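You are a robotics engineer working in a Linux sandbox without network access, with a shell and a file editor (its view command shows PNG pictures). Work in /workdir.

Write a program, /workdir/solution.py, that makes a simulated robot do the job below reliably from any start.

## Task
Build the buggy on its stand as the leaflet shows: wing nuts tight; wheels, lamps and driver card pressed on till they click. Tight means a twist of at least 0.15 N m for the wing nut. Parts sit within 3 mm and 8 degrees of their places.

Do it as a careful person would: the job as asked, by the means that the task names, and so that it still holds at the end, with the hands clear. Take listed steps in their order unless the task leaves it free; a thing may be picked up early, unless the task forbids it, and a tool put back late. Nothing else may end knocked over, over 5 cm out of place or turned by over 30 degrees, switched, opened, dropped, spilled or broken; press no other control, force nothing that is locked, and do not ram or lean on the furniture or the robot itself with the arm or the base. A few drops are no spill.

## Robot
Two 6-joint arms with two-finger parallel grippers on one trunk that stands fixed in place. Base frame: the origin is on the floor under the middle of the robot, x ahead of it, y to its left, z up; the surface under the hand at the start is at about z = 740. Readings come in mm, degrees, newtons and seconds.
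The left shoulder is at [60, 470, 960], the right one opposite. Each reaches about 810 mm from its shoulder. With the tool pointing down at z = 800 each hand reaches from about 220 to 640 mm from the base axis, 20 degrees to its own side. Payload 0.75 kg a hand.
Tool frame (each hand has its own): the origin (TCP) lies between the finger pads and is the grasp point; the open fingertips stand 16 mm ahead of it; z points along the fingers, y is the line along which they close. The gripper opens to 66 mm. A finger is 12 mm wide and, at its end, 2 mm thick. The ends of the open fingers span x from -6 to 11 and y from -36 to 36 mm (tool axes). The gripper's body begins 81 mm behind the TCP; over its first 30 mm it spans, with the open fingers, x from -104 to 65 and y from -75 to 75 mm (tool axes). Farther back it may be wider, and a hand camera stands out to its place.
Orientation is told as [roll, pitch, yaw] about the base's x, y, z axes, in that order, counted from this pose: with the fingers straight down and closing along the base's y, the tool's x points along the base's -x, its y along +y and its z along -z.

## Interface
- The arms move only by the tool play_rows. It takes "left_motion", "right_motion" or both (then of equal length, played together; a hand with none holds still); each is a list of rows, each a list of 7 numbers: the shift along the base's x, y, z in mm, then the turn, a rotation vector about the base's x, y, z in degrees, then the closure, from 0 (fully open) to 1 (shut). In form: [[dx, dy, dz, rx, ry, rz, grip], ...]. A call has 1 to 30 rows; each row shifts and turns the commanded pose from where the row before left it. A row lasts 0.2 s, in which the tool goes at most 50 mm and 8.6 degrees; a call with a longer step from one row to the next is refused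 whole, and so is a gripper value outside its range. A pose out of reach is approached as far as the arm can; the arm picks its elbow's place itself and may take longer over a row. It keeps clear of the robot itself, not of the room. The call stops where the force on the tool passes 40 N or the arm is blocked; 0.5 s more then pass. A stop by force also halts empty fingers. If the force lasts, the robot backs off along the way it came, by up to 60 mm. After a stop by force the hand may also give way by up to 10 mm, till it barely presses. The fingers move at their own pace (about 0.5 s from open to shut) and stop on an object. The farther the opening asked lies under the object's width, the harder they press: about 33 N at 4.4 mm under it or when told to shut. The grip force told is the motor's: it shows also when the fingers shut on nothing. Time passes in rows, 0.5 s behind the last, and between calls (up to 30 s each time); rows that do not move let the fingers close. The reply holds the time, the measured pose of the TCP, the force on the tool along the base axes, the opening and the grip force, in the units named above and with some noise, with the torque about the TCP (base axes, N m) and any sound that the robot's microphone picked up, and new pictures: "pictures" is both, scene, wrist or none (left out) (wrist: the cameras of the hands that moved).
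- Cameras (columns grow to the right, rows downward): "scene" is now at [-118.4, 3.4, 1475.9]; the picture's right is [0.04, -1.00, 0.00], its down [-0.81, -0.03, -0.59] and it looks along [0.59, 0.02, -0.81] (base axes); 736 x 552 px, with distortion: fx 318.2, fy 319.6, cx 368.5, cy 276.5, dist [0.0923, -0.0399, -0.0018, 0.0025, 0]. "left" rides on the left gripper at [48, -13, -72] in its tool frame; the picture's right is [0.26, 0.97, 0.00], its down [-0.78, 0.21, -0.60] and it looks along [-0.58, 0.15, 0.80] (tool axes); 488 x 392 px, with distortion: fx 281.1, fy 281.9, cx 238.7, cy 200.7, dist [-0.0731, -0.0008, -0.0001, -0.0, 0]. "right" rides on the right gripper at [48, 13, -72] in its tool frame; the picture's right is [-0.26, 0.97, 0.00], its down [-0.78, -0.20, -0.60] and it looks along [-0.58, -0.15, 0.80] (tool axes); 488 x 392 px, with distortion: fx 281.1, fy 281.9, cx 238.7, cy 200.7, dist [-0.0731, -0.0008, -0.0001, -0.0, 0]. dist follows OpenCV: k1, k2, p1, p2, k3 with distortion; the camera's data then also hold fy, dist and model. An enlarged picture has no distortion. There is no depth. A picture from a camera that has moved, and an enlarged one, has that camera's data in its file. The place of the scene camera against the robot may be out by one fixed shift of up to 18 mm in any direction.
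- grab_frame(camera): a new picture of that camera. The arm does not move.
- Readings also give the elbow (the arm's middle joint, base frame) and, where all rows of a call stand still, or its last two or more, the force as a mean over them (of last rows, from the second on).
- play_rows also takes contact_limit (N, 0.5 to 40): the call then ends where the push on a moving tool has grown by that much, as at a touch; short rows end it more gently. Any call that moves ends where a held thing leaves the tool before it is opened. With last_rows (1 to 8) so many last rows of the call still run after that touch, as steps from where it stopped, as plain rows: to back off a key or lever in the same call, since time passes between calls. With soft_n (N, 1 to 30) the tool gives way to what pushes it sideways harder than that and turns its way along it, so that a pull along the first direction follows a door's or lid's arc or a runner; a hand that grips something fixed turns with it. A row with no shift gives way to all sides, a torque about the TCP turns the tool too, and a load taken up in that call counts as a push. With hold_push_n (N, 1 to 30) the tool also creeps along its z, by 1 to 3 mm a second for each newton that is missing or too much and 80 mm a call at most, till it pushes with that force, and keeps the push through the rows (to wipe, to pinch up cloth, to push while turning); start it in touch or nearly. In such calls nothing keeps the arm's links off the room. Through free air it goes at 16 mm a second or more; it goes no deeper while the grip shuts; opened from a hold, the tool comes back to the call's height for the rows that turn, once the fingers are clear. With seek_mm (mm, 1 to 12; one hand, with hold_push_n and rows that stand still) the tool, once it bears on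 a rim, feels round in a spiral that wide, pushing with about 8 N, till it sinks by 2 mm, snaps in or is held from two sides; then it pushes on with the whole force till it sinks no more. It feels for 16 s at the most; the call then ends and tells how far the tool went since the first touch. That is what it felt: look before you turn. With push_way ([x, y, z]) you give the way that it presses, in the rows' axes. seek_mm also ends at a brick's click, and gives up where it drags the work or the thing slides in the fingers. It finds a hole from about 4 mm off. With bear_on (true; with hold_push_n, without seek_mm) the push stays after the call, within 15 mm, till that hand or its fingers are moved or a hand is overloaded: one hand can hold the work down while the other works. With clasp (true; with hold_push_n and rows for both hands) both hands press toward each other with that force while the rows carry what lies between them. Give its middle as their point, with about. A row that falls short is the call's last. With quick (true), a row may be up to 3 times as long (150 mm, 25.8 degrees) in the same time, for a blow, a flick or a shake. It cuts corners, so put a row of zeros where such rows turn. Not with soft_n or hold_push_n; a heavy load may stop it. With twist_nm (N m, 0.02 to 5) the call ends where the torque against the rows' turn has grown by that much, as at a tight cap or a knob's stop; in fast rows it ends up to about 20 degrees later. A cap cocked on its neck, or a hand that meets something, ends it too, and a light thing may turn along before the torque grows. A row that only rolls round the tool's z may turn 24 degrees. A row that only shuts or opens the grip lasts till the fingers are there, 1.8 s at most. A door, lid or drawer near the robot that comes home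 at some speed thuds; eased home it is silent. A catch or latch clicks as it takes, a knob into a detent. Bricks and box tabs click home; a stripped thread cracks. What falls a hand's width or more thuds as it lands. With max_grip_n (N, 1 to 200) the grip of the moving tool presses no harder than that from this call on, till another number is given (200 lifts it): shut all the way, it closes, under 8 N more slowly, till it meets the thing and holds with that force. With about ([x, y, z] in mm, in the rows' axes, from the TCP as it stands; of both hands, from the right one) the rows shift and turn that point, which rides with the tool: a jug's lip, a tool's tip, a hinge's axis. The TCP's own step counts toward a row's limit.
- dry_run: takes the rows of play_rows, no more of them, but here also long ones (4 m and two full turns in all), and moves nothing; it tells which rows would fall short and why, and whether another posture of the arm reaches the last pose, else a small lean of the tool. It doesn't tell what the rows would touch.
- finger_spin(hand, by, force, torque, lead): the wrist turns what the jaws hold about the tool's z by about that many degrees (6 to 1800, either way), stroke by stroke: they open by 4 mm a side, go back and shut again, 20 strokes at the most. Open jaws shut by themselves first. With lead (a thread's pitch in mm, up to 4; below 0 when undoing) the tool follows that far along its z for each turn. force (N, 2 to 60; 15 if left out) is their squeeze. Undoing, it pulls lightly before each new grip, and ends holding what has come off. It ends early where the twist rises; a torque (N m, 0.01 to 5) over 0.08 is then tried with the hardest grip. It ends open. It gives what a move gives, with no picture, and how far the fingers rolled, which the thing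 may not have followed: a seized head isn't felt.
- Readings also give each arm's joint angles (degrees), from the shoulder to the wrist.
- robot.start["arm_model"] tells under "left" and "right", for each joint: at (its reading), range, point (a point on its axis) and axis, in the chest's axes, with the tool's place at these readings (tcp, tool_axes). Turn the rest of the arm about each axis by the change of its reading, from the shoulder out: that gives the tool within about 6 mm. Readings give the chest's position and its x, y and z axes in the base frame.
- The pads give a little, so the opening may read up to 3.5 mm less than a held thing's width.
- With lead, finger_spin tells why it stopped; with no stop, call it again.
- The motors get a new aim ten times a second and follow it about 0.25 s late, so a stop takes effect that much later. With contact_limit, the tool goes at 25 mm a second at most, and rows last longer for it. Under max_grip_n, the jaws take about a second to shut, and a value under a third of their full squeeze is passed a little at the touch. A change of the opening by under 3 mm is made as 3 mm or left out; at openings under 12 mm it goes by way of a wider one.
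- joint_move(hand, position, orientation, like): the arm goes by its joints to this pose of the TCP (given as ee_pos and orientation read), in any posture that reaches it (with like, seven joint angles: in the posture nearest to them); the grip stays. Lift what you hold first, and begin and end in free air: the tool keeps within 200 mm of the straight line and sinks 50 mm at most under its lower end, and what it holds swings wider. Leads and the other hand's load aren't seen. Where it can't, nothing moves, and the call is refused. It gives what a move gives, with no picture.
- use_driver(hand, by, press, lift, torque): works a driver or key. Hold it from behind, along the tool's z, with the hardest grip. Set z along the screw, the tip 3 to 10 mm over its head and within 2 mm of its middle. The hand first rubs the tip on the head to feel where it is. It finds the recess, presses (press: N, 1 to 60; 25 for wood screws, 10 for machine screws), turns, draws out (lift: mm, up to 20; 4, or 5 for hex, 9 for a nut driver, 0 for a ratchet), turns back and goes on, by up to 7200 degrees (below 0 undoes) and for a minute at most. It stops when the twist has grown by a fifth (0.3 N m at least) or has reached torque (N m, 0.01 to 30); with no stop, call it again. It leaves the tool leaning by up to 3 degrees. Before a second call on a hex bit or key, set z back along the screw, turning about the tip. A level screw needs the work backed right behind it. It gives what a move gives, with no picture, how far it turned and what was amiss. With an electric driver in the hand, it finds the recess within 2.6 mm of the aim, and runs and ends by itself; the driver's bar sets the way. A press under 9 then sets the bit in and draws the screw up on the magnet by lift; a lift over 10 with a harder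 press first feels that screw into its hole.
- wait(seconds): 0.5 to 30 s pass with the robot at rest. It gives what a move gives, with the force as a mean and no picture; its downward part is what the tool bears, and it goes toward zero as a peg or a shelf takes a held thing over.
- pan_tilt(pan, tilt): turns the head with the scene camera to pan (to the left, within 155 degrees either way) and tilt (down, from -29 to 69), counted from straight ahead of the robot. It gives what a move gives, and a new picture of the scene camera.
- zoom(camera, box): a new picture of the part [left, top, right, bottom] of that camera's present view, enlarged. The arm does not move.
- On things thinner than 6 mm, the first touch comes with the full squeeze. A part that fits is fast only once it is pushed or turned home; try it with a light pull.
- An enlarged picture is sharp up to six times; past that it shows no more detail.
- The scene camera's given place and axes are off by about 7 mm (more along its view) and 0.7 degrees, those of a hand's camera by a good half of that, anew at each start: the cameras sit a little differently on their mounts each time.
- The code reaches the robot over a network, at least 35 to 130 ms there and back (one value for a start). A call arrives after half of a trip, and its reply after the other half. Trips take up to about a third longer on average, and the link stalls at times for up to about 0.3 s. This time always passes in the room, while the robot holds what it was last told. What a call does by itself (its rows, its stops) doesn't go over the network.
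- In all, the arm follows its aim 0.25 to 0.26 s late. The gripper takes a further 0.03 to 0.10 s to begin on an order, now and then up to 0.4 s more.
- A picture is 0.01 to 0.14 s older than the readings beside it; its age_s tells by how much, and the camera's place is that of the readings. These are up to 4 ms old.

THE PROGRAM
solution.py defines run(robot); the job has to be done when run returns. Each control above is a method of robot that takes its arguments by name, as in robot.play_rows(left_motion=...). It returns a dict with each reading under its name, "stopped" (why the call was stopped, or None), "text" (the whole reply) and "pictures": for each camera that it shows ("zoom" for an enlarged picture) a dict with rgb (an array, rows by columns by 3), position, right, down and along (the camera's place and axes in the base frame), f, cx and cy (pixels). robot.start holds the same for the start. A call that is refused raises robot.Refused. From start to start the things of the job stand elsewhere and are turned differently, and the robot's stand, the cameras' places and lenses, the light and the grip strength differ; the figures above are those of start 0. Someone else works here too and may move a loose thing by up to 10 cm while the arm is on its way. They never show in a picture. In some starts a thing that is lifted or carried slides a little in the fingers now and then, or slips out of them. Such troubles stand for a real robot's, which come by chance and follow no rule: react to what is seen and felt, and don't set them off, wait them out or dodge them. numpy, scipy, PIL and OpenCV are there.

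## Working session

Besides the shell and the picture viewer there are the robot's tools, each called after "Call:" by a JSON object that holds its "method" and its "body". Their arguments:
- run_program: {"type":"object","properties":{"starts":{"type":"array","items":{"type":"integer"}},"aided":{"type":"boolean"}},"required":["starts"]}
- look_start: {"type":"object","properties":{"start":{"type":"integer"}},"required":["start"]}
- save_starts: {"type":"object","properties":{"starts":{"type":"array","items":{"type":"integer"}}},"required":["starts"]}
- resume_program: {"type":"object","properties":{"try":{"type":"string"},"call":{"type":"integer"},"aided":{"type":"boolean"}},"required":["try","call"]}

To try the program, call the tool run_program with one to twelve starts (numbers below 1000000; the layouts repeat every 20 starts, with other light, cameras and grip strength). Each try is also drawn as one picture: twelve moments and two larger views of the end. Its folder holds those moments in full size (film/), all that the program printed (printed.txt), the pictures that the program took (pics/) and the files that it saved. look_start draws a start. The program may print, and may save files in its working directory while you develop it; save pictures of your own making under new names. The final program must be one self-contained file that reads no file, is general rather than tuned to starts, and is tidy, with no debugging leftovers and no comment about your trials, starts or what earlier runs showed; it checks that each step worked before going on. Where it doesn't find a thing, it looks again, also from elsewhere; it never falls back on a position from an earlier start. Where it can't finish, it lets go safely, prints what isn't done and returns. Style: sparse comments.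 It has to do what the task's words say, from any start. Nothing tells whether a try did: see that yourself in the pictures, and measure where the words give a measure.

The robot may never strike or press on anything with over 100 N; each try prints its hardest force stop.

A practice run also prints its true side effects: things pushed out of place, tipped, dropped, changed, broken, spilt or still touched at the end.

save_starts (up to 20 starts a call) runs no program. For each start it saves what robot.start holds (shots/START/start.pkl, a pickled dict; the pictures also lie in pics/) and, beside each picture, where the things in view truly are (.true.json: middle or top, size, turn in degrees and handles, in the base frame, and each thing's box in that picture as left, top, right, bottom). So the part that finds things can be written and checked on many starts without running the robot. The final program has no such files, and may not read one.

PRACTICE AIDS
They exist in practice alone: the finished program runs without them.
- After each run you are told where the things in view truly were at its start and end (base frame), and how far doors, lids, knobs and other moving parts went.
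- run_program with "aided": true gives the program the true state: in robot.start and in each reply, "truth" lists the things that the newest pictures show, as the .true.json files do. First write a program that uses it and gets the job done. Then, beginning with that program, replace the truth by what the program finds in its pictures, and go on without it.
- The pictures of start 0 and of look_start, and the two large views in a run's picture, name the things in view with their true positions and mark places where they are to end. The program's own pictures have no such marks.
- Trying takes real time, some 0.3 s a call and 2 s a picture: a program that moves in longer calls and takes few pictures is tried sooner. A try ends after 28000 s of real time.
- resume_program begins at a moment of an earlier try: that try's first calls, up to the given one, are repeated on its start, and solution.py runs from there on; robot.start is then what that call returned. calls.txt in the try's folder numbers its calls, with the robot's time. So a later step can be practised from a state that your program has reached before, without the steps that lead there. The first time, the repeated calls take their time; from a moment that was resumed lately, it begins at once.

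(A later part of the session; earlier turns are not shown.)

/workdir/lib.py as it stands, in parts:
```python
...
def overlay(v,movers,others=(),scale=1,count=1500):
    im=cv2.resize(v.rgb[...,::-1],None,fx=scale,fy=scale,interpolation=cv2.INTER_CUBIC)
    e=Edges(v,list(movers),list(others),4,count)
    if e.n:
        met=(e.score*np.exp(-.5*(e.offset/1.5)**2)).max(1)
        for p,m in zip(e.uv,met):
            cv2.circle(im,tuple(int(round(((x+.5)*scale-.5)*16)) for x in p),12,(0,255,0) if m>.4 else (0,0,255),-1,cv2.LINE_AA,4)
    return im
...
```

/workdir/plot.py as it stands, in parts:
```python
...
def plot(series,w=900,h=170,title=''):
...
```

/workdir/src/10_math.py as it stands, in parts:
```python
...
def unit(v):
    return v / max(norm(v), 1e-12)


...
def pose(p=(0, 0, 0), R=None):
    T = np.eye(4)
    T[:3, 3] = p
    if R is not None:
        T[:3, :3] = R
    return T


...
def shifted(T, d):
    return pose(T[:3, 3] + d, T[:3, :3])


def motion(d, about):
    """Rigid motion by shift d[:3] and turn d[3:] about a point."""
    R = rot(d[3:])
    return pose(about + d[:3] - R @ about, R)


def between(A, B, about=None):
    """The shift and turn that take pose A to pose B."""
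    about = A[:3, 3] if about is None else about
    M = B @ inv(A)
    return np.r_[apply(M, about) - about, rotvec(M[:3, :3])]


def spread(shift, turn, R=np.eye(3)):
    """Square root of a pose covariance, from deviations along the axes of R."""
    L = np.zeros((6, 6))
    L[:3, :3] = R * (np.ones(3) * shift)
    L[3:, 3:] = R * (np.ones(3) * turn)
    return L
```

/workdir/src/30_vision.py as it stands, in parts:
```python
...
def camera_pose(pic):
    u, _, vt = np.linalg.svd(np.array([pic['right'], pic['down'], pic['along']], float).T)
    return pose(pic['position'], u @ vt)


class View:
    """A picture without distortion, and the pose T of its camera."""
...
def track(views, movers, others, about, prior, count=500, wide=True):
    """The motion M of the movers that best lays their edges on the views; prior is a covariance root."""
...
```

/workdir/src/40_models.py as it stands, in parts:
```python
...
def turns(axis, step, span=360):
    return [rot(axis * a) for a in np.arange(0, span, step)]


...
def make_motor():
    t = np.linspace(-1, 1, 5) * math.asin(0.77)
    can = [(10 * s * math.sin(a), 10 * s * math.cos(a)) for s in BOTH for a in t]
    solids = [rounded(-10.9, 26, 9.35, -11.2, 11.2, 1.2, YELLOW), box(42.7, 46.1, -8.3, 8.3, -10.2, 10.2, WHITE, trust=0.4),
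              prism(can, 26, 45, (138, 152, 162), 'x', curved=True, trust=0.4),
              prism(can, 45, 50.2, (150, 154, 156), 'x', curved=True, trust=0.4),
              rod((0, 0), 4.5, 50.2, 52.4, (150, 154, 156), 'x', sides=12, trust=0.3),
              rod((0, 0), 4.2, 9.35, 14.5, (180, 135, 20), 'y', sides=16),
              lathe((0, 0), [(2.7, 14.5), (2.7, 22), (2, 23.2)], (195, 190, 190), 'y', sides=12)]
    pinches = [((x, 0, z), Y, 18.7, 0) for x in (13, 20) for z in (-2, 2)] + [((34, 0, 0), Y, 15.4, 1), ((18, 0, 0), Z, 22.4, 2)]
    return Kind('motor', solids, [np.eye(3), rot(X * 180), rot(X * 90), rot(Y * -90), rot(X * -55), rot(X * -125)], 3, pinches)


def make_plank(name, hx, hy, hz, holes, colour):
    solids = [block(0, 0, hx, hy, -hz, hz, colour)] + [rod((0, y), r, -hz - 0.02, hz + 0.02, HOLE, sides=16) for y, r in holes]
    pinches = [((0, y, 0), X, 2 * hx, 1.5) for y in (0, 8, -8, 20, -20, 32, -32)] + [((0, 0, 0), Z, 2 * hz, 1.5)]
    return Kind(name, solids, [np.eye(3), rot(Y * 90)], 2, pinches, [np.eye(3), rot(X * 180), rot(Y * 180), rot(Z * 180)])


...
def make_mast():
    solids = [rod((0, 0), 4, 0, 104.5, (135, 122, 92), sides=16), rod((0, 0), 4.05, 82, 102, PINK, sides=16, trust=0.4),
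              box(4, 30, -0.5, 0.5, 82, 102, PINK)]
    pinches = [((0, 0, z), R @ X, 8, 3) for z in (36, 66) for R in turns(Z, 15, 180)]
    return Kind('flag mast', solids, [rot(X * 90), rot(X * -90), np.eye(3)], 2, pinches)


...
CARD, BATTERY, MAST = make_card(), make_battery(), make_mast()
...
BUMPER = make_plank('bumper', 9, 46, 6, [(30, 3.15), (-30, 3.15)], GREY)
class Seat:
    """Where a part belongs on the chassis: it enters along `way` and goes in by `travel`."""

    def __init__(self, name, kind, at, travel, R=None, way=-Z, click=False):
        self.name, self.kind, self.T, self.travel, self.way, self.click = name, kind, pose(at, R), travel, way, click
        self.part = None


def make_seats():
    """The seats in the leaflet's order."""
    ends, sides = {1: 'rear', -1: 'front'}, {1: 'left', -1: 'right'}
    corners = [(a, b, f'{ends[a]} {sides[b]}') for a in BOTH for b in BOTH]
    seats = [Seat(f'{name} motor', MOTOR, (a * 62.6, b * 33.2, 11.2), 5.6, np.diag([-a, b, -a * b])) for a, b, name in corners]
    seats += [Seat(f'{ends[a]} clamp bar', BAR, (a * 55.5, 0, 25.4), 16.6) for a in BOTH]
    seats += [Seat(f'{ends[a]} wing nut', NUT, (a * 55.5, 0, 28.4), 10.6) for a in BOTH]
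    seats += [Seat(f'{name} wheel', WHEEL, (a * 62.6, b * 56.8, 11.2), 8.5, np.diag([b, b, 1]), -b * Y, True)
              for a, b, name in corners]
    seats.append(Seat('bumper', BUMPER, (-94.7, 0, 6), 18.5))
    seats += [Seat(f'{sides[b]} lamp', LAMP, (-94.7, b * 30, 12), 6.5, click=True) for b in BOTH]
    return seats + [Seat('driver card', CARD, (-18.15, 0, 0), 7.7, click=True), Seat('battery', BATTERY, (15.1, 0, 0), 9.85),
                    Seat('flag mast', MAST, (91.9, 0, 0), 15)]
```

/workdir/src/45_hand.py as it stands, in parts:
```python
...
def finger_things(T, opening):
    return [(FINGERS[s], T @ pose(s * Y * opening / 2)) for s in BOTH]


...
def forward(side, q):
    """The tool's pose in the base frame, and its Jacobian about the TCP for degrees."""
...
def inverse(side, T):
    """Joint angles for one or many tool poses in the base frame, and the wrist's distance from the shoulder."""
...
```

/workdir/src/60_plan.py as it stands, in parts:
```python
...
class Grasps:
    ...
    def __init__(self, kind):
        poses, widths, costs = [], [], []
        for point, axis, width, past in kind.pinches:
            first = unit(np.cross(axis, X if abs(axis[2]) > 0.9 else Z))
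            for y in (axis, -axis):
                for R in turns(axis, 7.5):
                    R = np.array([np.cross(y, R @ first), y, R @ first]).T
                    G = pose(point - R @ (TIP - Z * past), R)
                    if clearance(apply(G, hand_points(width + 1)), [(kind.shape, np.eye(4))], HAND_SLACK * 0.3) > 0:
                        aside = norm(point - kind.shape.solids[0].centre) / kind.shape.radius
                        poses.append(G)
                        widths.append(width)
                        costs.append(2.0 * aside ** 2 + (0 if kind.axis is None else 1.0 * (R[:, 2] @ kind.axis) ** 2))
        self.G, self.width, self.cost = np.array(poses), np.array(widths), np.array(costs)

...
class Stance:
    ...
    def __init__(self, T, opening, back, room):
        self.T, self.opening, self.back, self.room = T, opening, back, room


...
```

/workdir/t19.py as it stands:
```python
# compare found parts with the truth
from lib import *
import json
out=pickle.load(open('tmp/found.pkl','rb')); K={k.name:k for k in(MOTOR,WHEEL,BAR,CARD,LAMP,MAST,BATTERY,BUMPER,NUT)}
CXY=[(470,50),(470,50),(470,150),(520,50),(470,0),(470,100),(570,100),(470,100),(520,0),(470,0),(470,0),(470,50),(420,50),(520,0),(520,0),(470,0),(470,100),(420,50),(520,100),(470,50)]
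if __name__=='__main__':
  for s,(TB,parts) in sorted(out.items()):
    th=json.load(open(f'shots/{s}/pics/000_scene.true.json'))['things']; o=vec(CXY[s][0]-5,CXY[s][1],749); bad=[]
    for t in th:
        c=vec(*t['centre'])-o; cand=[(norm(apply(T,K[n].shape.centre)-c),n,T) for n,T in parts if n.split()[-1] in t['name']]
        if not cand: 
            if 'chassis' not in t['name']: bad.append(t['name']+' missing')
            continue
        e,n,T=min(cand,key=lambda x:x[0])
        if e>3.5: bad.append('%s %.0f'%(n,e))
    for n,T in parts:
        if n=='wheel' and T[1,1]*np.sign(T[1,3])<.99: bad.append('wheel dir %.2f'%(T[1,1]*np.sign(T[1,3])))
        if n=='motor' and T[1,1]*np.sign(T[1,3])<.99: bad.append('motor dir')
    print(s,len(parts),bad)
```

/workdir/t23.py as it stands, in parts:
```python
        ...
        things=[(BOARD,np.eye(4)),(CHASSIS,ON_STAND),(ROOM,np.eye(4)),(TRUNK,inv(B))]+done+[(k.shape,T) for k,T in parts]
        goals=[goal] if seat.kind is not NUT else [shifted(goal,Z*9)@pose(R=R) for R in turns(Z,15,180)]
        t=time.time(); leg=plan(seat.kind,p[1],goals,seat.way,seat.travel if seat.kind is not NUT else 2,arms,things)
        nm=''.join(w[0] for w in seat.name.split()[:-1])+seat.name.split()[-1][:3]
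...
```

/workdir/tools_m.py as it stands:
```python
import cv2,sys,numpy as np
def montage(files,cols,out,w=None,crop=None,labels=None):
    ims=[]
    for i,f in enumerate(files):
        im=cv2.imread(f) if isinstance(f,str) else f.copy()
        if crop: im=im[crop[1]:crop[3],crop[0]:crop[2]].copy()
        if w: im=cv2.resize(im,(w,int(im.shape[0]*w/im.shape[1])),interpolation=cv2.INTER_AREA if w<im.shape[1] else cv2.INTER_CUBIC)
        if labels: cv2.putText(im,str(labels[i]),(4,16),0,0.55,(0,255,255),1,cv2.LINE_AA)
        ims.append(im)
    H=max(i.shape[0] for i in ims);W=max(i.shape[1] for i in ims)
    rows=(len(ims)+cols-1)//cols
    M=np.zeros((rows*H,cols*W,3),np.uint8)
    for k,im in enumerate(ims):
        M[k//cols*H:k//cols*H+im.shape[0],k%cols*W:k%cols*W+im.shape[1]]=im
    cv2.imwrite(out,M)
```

View /workdir/tmp/a.png

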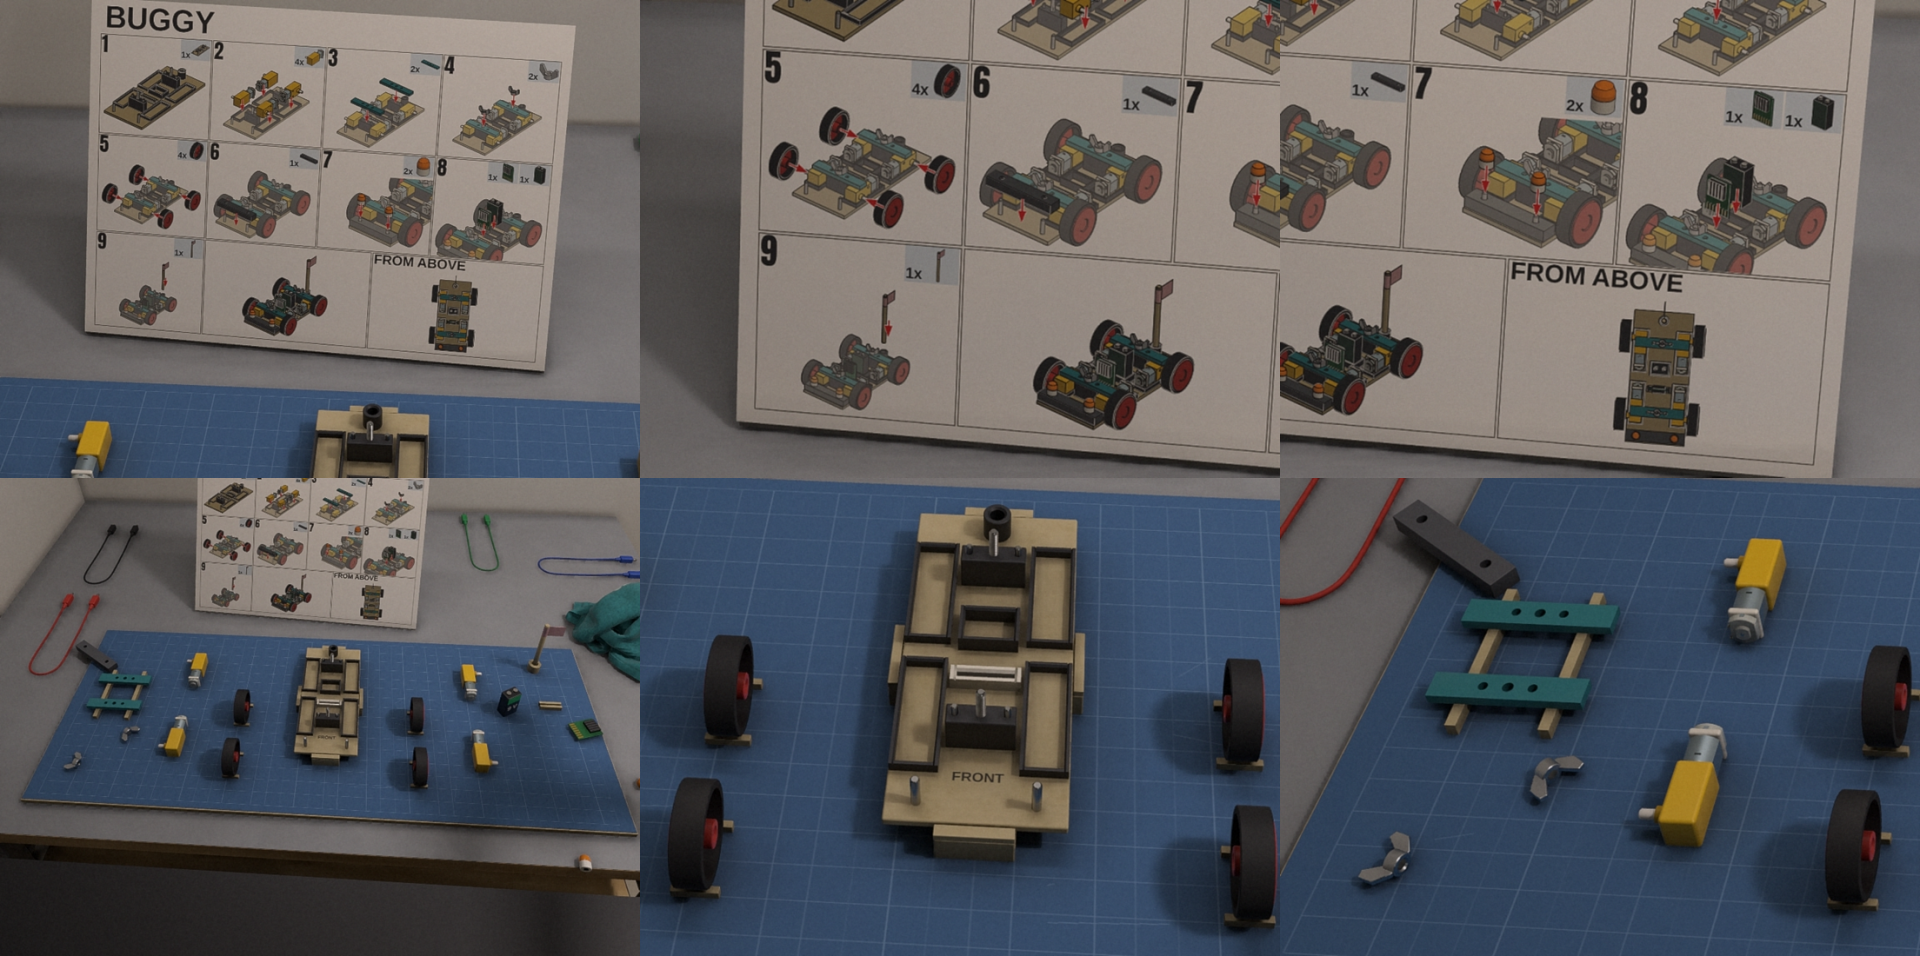

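```bash
cd /workdir && export OMP_NUM_THREADS=1 && python - <<'EOF'
import re
p='src/40_models.py'; s=open(p).read()
s=s.replace("""    pinches = [((x, 0, z), Y, 18.7, 0) for x in (13, 20) for z in (-2, 2)] + [((34, 0, 0), Y, 15.4, 1), ((18, 0, 0), Z, 22.4, 2)]
""","""    pinches = [((x, 0, z), Y, 18.7, 0) for x, h in ((13, 2), (20, 2), (21, 5.5), (-6, 6.5)) for z in (-h, h)]
    pinches += [((35.5, 0, 0), Y, 15.4, 1), ((18, 0, 0), Z, 22.4, 2)]
""")
s=s.replace("""    pinches = [((0, y, 0), X, 2 * hx, 1.5) for y in (0, 8, -8, 20, -20, 32, -32)] + [((0, 0, 0), Z, 2 * hz, 1.5)]
""","""    pinches = [((0, y, 0), X, 2 * hx, 1.5) for y in (0, 8, -8, 20, -20, 32, -32)] + [((0, 0, 0), Z, 2 * hz, 1.5)]
    pinches += [((0, y, 0), unit(vec(hx, 0, z)), 2 * math.hypot(hx, hz), 2.5) for y in (0, 8, -8) for z in (-hz, hz)]
""")
s=s.replace("pinches = [((0, 0, z), R @ X, 8, 3) for z in (36, 66) for R in turns(Z, 15, 180)]","pinches = [((0, 0, z), R @ X, 8, 3) for z in (36, 66) for R in turns(Z, 15, 180)] + [((0, 0, 66), X, 8, 1.5)]")
s=s.replace("""def __init__(self, name, kind, at, travel, R=None, way=-Z, click=False):
        self.name, self.kind, self.T, self.travel, self.way, self.click = name, kind, pose(at, R), travel, way, click
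""","""def __init__(self, name, kind, at, travel, R=None, way=-Z, click=False, drop=0.0):
        self.name, self.kind, self.T, self.travel, self.way, self.click = name, kind, pose(at, R), travel, way, click
        self.drop = drop
""")
s=s.replace("Seat('bumper', BUMPER, (-94.7, 0, 6), 18.5)","Seat('bumper', BUMPER, (-94.7, 0, 6), 18.5, drop=8)")
open(p,'w').write(s)
p='src/60_plan.py'; s=open(p).read()
s=s.replace("costs.append(2.0 * aside ** 2 +","costs.append(2.0 * aside ** 2 + 4.0 * (np.abs(axis).max() < 0.99 and kind is not MAST) +")
open(p,'w').write(s)
p='t23.py'; s=open(p).read()
s=s.replace("goals=[goal] if","goals=[shifted(goal,Z*seat.drop)] if").replace("seat.travel if seat","seat.travel-seat.drop if")
open(p,'w').write(s)
EOF
(python t23.py 0 2 8 6 > tmp/o1 &) ; python t23.py 3 4 12 18 ; sleep 5; cat tmp/o1
```

```text
  File "/workdir/t23.py", line 17
    t=time.time(); leg=plan(seat.kind,p[1],goals,seat.way,seat.travel-seat.drop if.kind is not NUT else 2,arms,things)
                                                                                  ^
SyntaxError: invalid syntax
  File "/workdir/t23.py", line 17
    t=time.time(); leg=plan(seat.kind,p[1],goals,seat.way,seat.travel-seat.drop if.kind is not NUT else 2,arms,things)
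                                                                                  ^
SyntaxError: invalid syntax
```

```bash
cd /workdir && export OMP_NUM_THREADS=1 && sed -i 's/seat.drop if.kind/seat.drop if seat.kind/' t23.py && (python t23.py 0 2 8 6 > tmp/o1 &) ; python t23.py 3 4 12 18 ; sleep 8; cat tmp/o1
```

```text
3 (520, 50) 7s rlmot:l1/30° rrmot:rl10/45° flmot:l1/15° frmot:r1/45° rcbar:l6/36° fcbar:l0/15° rwnut:l8/52° fwnut:l4/60° rlwhe:l0/33° rrwhe:r2/47° flwhe:l0/0° frwhe:r0/21° bum:NONE llam:r4/52° rlam:NONE dcar:rl11/52° bat:rl6/38° fmas:NONE
4 (470, 0) 7s rlmot:l1/30° rrmot:r3/22° flmot:l1/15° frmot:r1/15° rcbar:l2/45° fcbar:l0/15° rwnut:l5/60° fwnut:l4/60° rlwhe:l0/33° rrwhe:r0/33° flwhe:l0/0° frwhe:r0/0° bum:l1/0° llam:r6/52° rlam:NONE dcar:rr12/52° bat:r1/38° fmas:r1/45°
12 (420, 50) 4s rlmot:l1/15° rrmot:r2/38° flmot:l1/15° frmot:r2/15° rcbar:l0/22° fcbar:l0/0° rwnut:NONE fwnut:l4/60° rlwhe:l0/7° rrwhe:r0/33° flwhe:l0/0° frwhe:r0/7° bum:l0/0° llam:NONE rlam:r11/52° dcar:r6/52° bat:r1/38° fmas:r1/45°
18 (520, 100) 9s rlmot:l1/22° rrmot:rl8/38° flmot:l1/15° frmot:rl6/30° rcbar:l2/45° fcbar:l0/7° rwnut:l5/60° fwnut:l4/60° rlwhe:l0/21° rrwhe:NONE flwhe:l0/0° frwhe:l0/31° bum:l0/0° llam:r7/52° rlam:NONE dcar:rll33/52° ? fmas:NONE
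0 (470, 50) 5s rlmot:l1/22° rrmot:r7/38° flmot:l1/15° frmot:r1/30° rcbar:l1/45° fcbar:l0/7° rwnut:l4/60° fwnut:l4/60° rlwhe:l0/17° rrwhe:r1/37° flwhe:l0/0° frwhe:r0/17° bum:l0/0° llam:r6/52° rlam:r6/52° dcar:rl11/52° bat:r3/45° fmas:r2/53°
2 (470, 150) 5s rlmot:l1/15° rrmot:rl6/15° flmot:l1/15° frmot:l4/30° rcbar:l0/15° fcbar:l0/0° rwnut:l27/75° fwnut:l4/60° rlwhe:l0/7° rrwhe:l3/15° flwhe:l0/0° frwhe:l0/0° bum:l0/0° llam:l7/52° rlam:r6/52° dcar:rl11/52° bat:rl5/15° fmas:NONE
8 (520, 0) 5s rlmot:l4/38° rrmot:r4/38° flmot:l1/23° frmot:r1/23° rcbar:l13/36° fcbar:l0/30° rwnut:l9/45° fwnut:l4/60° rlwhe:l1/37° rrwhe:r1/37° flwhe:l0/15° frwhe:r0/15° bum:l1/15° llam:r12/52° rlam:r12/52° dcar:rl11/52° bat:r3/52° fmas:r2/60°
6 (570, 100) 5s rlmot:l2/30° rrmot:rll16/45° flmot:l1/15° frmot:rl6/37° rcbar:l8/36° fcbar:l0/22° rwnut:l8/52° fwnut:l4/60° rlwhe:l0/33° rrwhe:NONE flwhe:l0/7° frwhe:r1/41° bum:NONE llam:r8/52° rlam:r6/52° dcar:rl11/52° bat:rl6/38° fmas:NONE
```

```bash
cd /workdir && grep -l "cams.pkl" *.py; cat est.py | head -60; python - <<'EOF'
import pickle
L=pickle.load(open('runs/007_start2/log.pkl','rb'))
print(type(L),len(L)); 
for e in L[:3]: print({k:(type(v).__name__) for k,v in e.items()})
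c=pickle.load(open('tmp/cams.pkl','rb')); print(type(c),len(c)); print(list(c.items())[:2] if isinstance(c,dict) else c[:2])
EOF
cat dev0.py | head -70
```

```text
t3.py
t4.py
from lib import *
import kin
from dev0 import Rrpy
def jac(h,q):
    p,R=kin.fk(h,q);J=np.zeros((6,6))
    for j in range(6):
        p1,R1=kin.fk(h,q+np.eye(6)[j]*.01); J[:3,j]=(p1-p)/.01; J[3:,j]=rotvec(R1@R.T)/.01
    return J
def est(r,h='left'):
    q=np.array(r[h+'_joint angles'])[kin.USED]; p,R=kin.fk(h,q); J=jac(h,q)
    e=np.r_[vec(*r[h+'_ee_pos'])-p,rotvec(Rrpy(r[h+'_orientation'])@R.T)]
    W=1/np.r_[[.06]*3,[.04]*3]; A=J*W[:,None]
    return q+np.linalg.solve(A.T@A+np.eye(6)/.035**2,A.T@(e*W)),e
<class 'dict'> 2
import numpy as np, pickle, os, math
from scipy.spatial.transform import Rotation as Rot
R0=np.diag([-1.,1,-1])
def Rrpy(o): return Rot.from_euler('xyz',o,degrees=True).as_matrix()@R0
def rv(v): return Rot.from_rotvec(v,degrees=True).as_matrix()
def tov(R): return Rot.from_matrix(R).as_rotvec(degrees=True)
def ori(yaw=0,pitch=0,roll=0): return Rrpy([roll,pitch,yaw])
class Bot:
    def __init__(s,robot):
        s.r=robot; s.last=robot.start; s.log=[]; s.g={'left':0,'right':0}; s.n=0
        s.cmd={h:s.pose(h) for h in ('left','right')}
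    def pose(s,h): return np.array(s.last[h+'_ee_pos'],float),Rrpy(s.last[h+'_orientation'])
    def call(s,name,tag=None,**k):
        r=getattr(s.r,name)(**k); s.n+=1
        if 'left_ee_pos' in r: s.last=r
        rec={a:b for a,b in s.last.items() if a not in('pictures','truth')}
        rec.update(n=s.n,name=name,tag=tag,pics=r.get('pictures'),text=r.get('text'),cmd={h:s.cmd[h] for h in s.cmd},truth=r.get('truth'))
        s.log.append(rec)
        return r
    def go(s,h,p,R,speed=40,pictures='none',tag=None,still=1,**k):
        p0,Rc=s.cmd[h]; d=np.array(p,float)-p0; w=tov(R@Rc.T)
        n=max(1,math.ceil(max(np.linalg.norm(d)/speed,np.linalg.norm(w)/8)))
        rows=[[*(d/n),*(w/n),s.g[h]]]*n+[[0]*6+[s.g[h]]]*still
        s.cmd[h]=(np.array(p,float),R)
        while rows:
            r=s.call('play_rows',tag=tag,pictures=pictures if len(rows)<=30 else 'none',**{h+'_motion':rows[:30]},**k); rows=rows[30:]
            if r['stopped']: print('STOP',r['stopped']); break
        return r
    def err(s,h):
        p,R=s.pose(h); return np.round(p-s.cmd[h][0],1),np.round(tov(R@s.cmd[h][1].T),1)
    def zoom(s,cam,u,v,w,tag=None):
        W,H=(736,552) if cam=='scene' else (488,392)
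        h=w*H/W; u=min(max(u,w/2),W-w/2); v=min(max(v,h/2),H-h/2)
        return s.call('zoom',tag=tag,camera=cam,box=[int(u-w/2),int(v-h/2),int(u+w/2),int(v+h/2)])
    def save(s,name='log.pkl'):
        pickle.dump(dict(start={k:v for k,v in s.r.start.items() if k!='pictures'},log=s.log),open(name,'wb'))
def px(p,P):
    d=np.array(P)-p['position']; z=d@p['along']
    return p['cx']+p['f']*(d@p['right'])/z, p['cy']+p['f']*(d@p['down'])/zTraceback (most recent call last):
  File "<stdin>", line 4, in <module>
KeyError: slice(None, 3, None)
```

```bash
cd /workdir && export OMP_NUM_THREADS=1 && cat > t25.py <<'EOF'
from lib import *
from t19 import K
L=pickle.load(open('runs/007_start2/log.pkl','rb'))['log']
out=pickle.load(open('tmp/found.pkl','rb'))
TB,parts=out[2]; others=[(K[n].shape,T) for n,T in parts]
def readpose(r,h): return pose(r[h+'_ee_pos'],Rotation.from_euler('xyz',r[h+'_orientation'],degrees=True).as_matrix()@DOWN)
known=[(BOARD,np.eye(4)),(CHASSIS,ON_STAND)]
res=[];E={'left':np.eye(4),'right':np.eye(4)};ims=[]
B=pose((465,150,749))
for r in L:
    for h,p in (r['pics'] or {}).items():
        if h not in E: continue
        T=readpose(r,h); C0=camera_pose(p); v=View(p,inv(B)@C0@E[h])
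        hand=[(s,v.T@inv(C0)@U) for s,U in finger_things(T,r[h+'_grip_width'])]
        best=None
        for k,pr in enumerate((spread(8,3),spread(4,2),spread(2,1))):
            f=track([v],known+others,hand,v.T[:3,3]+v.T[:3,2]*60,pr,600); v.T=inv(f.M)@v.T
        f=track([v],known,others+hand,v.T[:3,3]+v.T[:3,2]*60,spread(2,1),600); v.T=inv(f.M)@v.T
        if f.quality>.5: E[h]=inv(C0)@B@v.T
        q=inverse(1 if h=='left' else -1,T)[0]
        Tt=B@v.T@inv(C0)@T
        print(r['n'],h[0],T[:3,3].round(),q.round(),'q %.2f %d'%(f.quality,f.points),between(T,Tt).round(1))
        res.append((h,T,C0,v.T.copy(),f.quality,f.cov)); ims.append(overlay(v,known,others+hand,count=500))
pickle.dump(res,open('tmp/cams2.pkl','wb'))
montage(ims,7,'tmp/a.png',w=280)
EOF
python t25.py
```

```text
4 l [484. 150. 876.] [37. 40. 64. -0. 75. 37.] q 0.74 488 [-0.5 -3.1 -1.6 -2.  -0.1  2. ]
10 l [485. 152. 871.] [ 36.  41.  63.   1.  76. -54.] q 0.63 517 [-1.5 -3.3 -0.8 -1.7 -0.1  2. ]
16 l [489. 158. 872.] [33. 40. 65.  9. 74. 91.] q 0.73 517 [ 0.2 -1.7 -0.7 -2.  -0.1  2.2]
22 l [490. 156. 874.] [  36.   42.   61.    1.   78. -114.] q 0.70 453 [-1.6 -2.5 -1.2 -1.7 -0.1  2. ]
28 l [427. 382. 827.] [ 12.  26. 101.   4.  67.  10.] q 0.78 497 [-0.4 -0.6 -3.9 -1.1 -0.8  2.4]
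32 l [407. 379. 826.] [ 14.  16. 117.   1.  47. -76.] q 0.66 438 [-0.8 -0.9 -2.3 -0.9 -0.6  2.5]
36 l [404. 386. 828.] [ 14.  15. 118.  -1.  47. 105.] q 0.80 502 [ 0.   1.1 -2.6 -1.7 -0.7  2.5]
40 l [410. 378. 825.] [ 16.  23. 108.  -3.  61. 168.] q 0.79 454 [-1.6  0.4 -3.9 -1.2 -0.7  2.3]
44 l [385. 286. 849.] [ 26.  23. 102.   7.  68.  24.] q 0.70 357 [-1.4 -2.1 -2.7 -1.4 -0.4  2.4]
48 l [363. 299. 849.] [ 21.  10. 123.  22.  44. -85.] q 0.59 373 [ 0.  -1.2 -0.7 -0.9 -0.2  2.7]
52 l [362. 269. 850.] [ 40.  20. 107. -14.  64. 138.] q 0.66 418 [-2.7 -0.8 -2.1 -2.4  0.   2.2]
56 l [369. 295. 849.] [ 25.  13. 117.  11.  51.  78.] q 0.72 507 [-0.4 -0.2 -1.5 -1.8 -0.4  2.5]
60 l [479. 490. 812.] [-3. 35. 89.  0. 71. -2.] q 0.76 557 [ 0.4  1.  -4.4 -0.5 -1.1  2.3]
64 l [460. 483. 816.] [ -2.  24. 107.   1.  50. -92.] q 0.59 450 [-0.1  1.1 -3.  -0.5 -1.1  2.5]
68 l [456. 495. 816.] [ -3.  23. 109.  -1.  49.  87.] q 0.80 454 [ 0.7  3.4 -3.2 -1.1 -1.3  2.3]
72 l [372. 531. 799.] [-10.  22. 116.  -2.  56.  -9.] q 0.75 532 [-0.5  1.8 -4.3 -0.1 -1.1  2.5]
76 l [355. 515. 798.] [ -9.  13. 131.   1.  37. -99.] q 0.64 449 [-1.2  2.2 -3.2 -0.1 -1.1  2.6]
80 l [348. 537. 799.] [-13.  12. 133.  -1.  35.  77.] q 0.83 465 [-0.1  4.8 -2.5 -0.7 -0.9  2.6]
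84 l [348. 528. 803.] [ -2.  15. 128. -20.  46. 133.] q 0.88 509 [-2.   2.8 -3.9 -1.1 -1.   2.5]
88 l [554. 561. 807.] [-10.  51.  59.  -2.  85.  -9.] q 0.80 418 [ 0.5  2.2 -3.8 -0.3 -1.4  2.1]
92 l [538. 566. 810.] [-11.  37.  84.  -0.  59.  33.] q 0.86 268 [ 1.7  4.  -3.1 -0.9 -1.2  2.3]
96 l [532. 567. 810.] [-11.  36.  85.  -1.  58.  79.] q 0.75 459 [ 1.3  4.2 -3.  -0.7 -1.5  2.1]
102 r [ 392. -242.  851.] [30. 27. 95.  9. 71. 27.] q 0.64 556 [-1.5  2.2  3.5  0.6 -1.2 -1.1]
106 r [ 371. -234.  853.] [ 42.  21. 103. -10.  63. 137.] q 0.73 477 [-2.   6.8  3.4  1.1 -0.5 -0.9]
110 r [ 372. -252.  851.] [ 30.  14. 114.  14.  48. -70.] q 0.46 438 [-0.5 -1.7  4.7  0.9 -1.3 -1.4]
114 r [ 371. -244.  853.] [  36.   18.  108.    1.   56. -104.] q 0.54 361 [ 0.7  1.   4.7  1.4 -0.9 -0.9]
118 r [ 492. -147.  842.] [ 37.  45.  62.  -1.  73. 127.] q 0.60 594 [-0.2  4.4  3.7  1.7 -0.8 -0.8]
122 r [ 493. -144.  842.] [ 37.  46.  59.   1.  76. -54.] q 0.59 505 [-1.2  1.2  3.5  1.3 -1.4 -0.9]
126 r [ 508. -200.  839.] [28. 52. 51.  8. 90. 27.] q 0.66 603 [-1.1  2.5  2.8  0.6 -1.3 -1. ]
130 r [ 491. -207.  842.] [ 31.  38.  74.   2.  69. -59.] q 0.54 519 [-0.7  0.3  3.8  1.1 -1.5 -0.9]
133 r [ 566. -199.  898.] [28. 53. 36.  1. 91. 27.] q 0.63 653 [-3.3  2.1  4.3  0.8 -1.9 -0.9]
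137 r [ 561. -225.  896.] [ 23.  40.  61.   8.  72. -38.] q 0.54 318 [-1.6 -1.4  5.1  1.  -1.8 -1.1]
140 r [ 573. -230.  895.] [ 21.  47.  48.  10.  83. -70.] q 0.51 457 [ 0.4 -1.8  4.7  0.9 -1.6 -1.1]
145 r [316.  92. 808.] [ 64.  62.  37.   6.  73. -28.] q 0.44 338 [-4.6  2.7  5.4  1.8 -0.1 -0.9]
147 r [315.  75. 788.] [ 61.  50.  67.  19.  45. -41.] q 0.45 255 [-2.6  1.1  5.6  1.5 -0.1 -1.4]
```

```bash
cd /workdir && export OMP_NUM_THREADS=1 && cat > t26.py <<'EOF'
from lib import *
from scipy.optimize import least_squares
D=pickle.load(open('tmp/cams2.pkl','rb'))
B=pose((465,150,749))
def feats(side,q):
    T,J=forward(side,q)
    a1=(q[1]+CROOK)*RAD; a2=(q[1]+q[2])*RAD
    hand=np.array([J[2,k] for k in range(6)])/RAD
    return math.sin(a1),math.sin(a2),hand/200
def model(side,q,b,x,opt):
    s1,s2,h=feats(side,q)
    dq=x[:6].copy()
    dq[1]+=x[12]*(s1+.6*s2-1); dq[2]+=x[13]*(s2-.9); dq[3:5]+=x[14]*h[3:5]
    T=forward(side,q+dq)[0]
    T=shifted(T,x[15:18])
    return inv(motion(b,B[:3,3])@B)@T@motion(x[6:12],vec(0,0,0))
for name,sig in (('off+tool',[1.5]*6+[3]*3+[1]*3+[.001]*3+[.001]*3),('+sag',[1.5]*6+[3]*3+[1]*3+[1]*3+[.001]*3),('+base',[1.5]*6+[3]*3+[1]*3+[1]*3+[3]*3)):
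    sig=np.array(sig)
    def res(p,raw=False):
        r=[]
        for h,T,C0,V,qq,cov in D:
            side=1 if h=='left' else -1; x=p[6:24] if side>0 else p[24:]
            q=inverse(side,T)[0]; U=model(side,q,p[:6],x,0); M=V@inv(C0)@T
            r.append(between(U,M))
        r=np.array(r)
        if raw: return r
        return np.r_[(r/[.4,.4,.4,.15,.15,.15]).ravel(),p[:6]/[10,10,5,.3,.3,1],p[6:24]/sig,p[24:]/sig]
    p=least_squares(res,np.zeros(42)).x; r=res(p,True)
    print(name,'rms',np.sqrt((r**2).mean(0)),'max',np.abs(r).max(0)); print(p[:6],'\n',p[6:24],'\n',p[24:])
EOF
python t26.py
```

```text
off+tool rms [0.74 0.56 0.46 0.17 0.24 0.08] max [1.96 1.18 1.3  0.61 0.55 0.2 ]
[ 7.88 -0.13  3.08  0.12 -0.57  0.12] 
 [-0.6  -0.42 -0.23  1.11 -1.06  0.85 -1.04 -0.51  3.13 -0.03  0.18 -0.38 -0.   -0.    0.   -0.    0.    0.  ] 
 [-0.24 -0.21 -0.04  0.14 -1.84  0.31  2.05  0.54 -4.59  0.2  -0.14  0.14 -0.   -0.   -0.   -0.   -0.   -0.  ]
+sag rms [0.7  0.5  0.4  0.17 0.21 0.07] max [2.12 1.09 1.04 0.58 0.52 0.18]
[ 8.46 -0.36  2.07  0.06 -0.54  0.16] 
 [-0.62 -0.15 -0.47  1.16 -1.09  0.84 -0.95 -0.51  3.27 -0.02  0.19 -0.37 -0.09 -0.59 -0.02 -0.    0.    0.  ] 
 [-0.3  -0.06 -0.42  0.14 -1.57  0.26  2.11  0.55 -4.04  0.22 -0.15  0.12  0.29 -1.79 -0.35 -0.   -0.   -0.  ]
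+base rms [0.36 0.28 0.34 0.17 0.19 0.07] max [0.89 0.8  0.89 0.41 0.5  0.22]
[ 7.56  0.23  0.51  0.1  -0.5   0.11] 
 [-0.37  0.15 -0.48  1.17 -1.33  0.98 -0.84 -0.45  4.64 -0.02  0.18 -0.44 -0.18 -0.79 -0.21 -0.3   2.54  2.17] 
 [-0.04  0.03 -0.78  0.24 -1.4   0.46  2.01  0.39 -3.63  0.25 -0.08  0.2   0.32 -2.15 -0.07 -0.38 -2.56 -2.35]
```

```bash
cd /workdir && export OMP_NUM_THREADS=1 && cat > t27.py <<'EOF'
from lib import *
import plot
print(open('plot.py').read()[:900])
for run in('010','012'):
    L=pickle.load(open(f'runs/{run}_start2/log.pkl','rb'))['log']
    tags=[r['tag'] for r in L]; 
    import itertools
    print(run,[(k,len(list(g))) for k,g in itertools.groupby(tags)])
EOF
python t27.py
```

```text
import numpy as np,cv2
COL=[(200,0,0),(0,0,220),(0,150,0),(0,140,220),(160,0,160),(90,90,90)]
def plot(series,w=900,h=170,title=''):
    im=np.full((h,w,3),255,np.uint8)
    xs=np.concatenate([np.asarray(s[0],float) for s in series]);ys=np.concatenate([np.asarray(s[1],float) for s in series])
    x0,x1,y0,y1=xs.min(),xs.max()+1e-9,ys.min(),ys.max()+1e-9
    st=10**np.floor(np.log10((y1-y0)/2)); st*=5 if (y1-y0)/st>14 else 2 if (y1-y0)/st>7 else 1
    for y in np.arange(np.ceil(y0/st)*st,y1,st):
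        v=int(h-8-(y-y0)/(y1-y0)*(h-16)); cv2.line(im,(40,v),(w,v),(225,225,225)); cv2.putText(im,'%g'%round(y,3),(0,v+3),0,.35,(0,0,0))
    for k,(x,y) in enumerate(series):
        p=np.c_[45+(np.asarray(x)-x0)/(x1-x0)*(w-50),h-8-(np.asarray(y)-y0)/(y1-y0)*(h-16)]
        cv2.polylines(im,[np.int32(p*16)],False,COL[k%6],1,cv2.LINE_AA,4)
        for q in p: cv2.circle(im,tuple(np.int32(q*16)),24,
010 [(None, 1), ('jm', 1), ('dg', 9), ('uni', 8), ('dg', 1), ('pulse', 60), (None, 1), ('press', 5), ('up', 1), ('touch', 1), ('push', 1), ('after', 1)]
012 [('jm', 1), ('big', 1), ('s', 22), ('big', 1), ('s', 22), ('big', 1), ('s', 22), ('u', 14), ('v', 14)]
```

```bash
cd /workdir && export OMP_NUM_THREADS=1 && cat > t27.py <<'EOF'
from lib import *
from plot import plot
def readpose(r,h): return pose(r[h+'_ee_pos'],Rotation.from_euler('xyz',r[h+'_orientation'],degrees=True).as_matrix()@DOWN)
cols=[]
for run in('008','012'):
    L=pickle.load(open(f'runs/{run}_start2/log.pkl','rb'))['log'][2:]
    if run=='008': L=L[:90]
    qc=np.array([inverse(1,pose(*r['cmd']['left']))[0] for r in L]); qr=np.array([inverse(1,readpose(r,'left'))[0] for r in L])
    n=np.arange(len(L))
    ims=[plot([(n,np.clip(qc[:,j]-np.median(qc[:,j]),-3,3)),(n,np.clip(qr[:,j]-np.median(qc[:,j]),-3,3))],w=950,h=150,title='j%d'%j) for j in range(6)]
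    cols.append(np.vstack(ims))
cv2.imwrite('tmp/a.png',np.hstack(cols))
EOF
python t27.py
```

```text
(no output)
```

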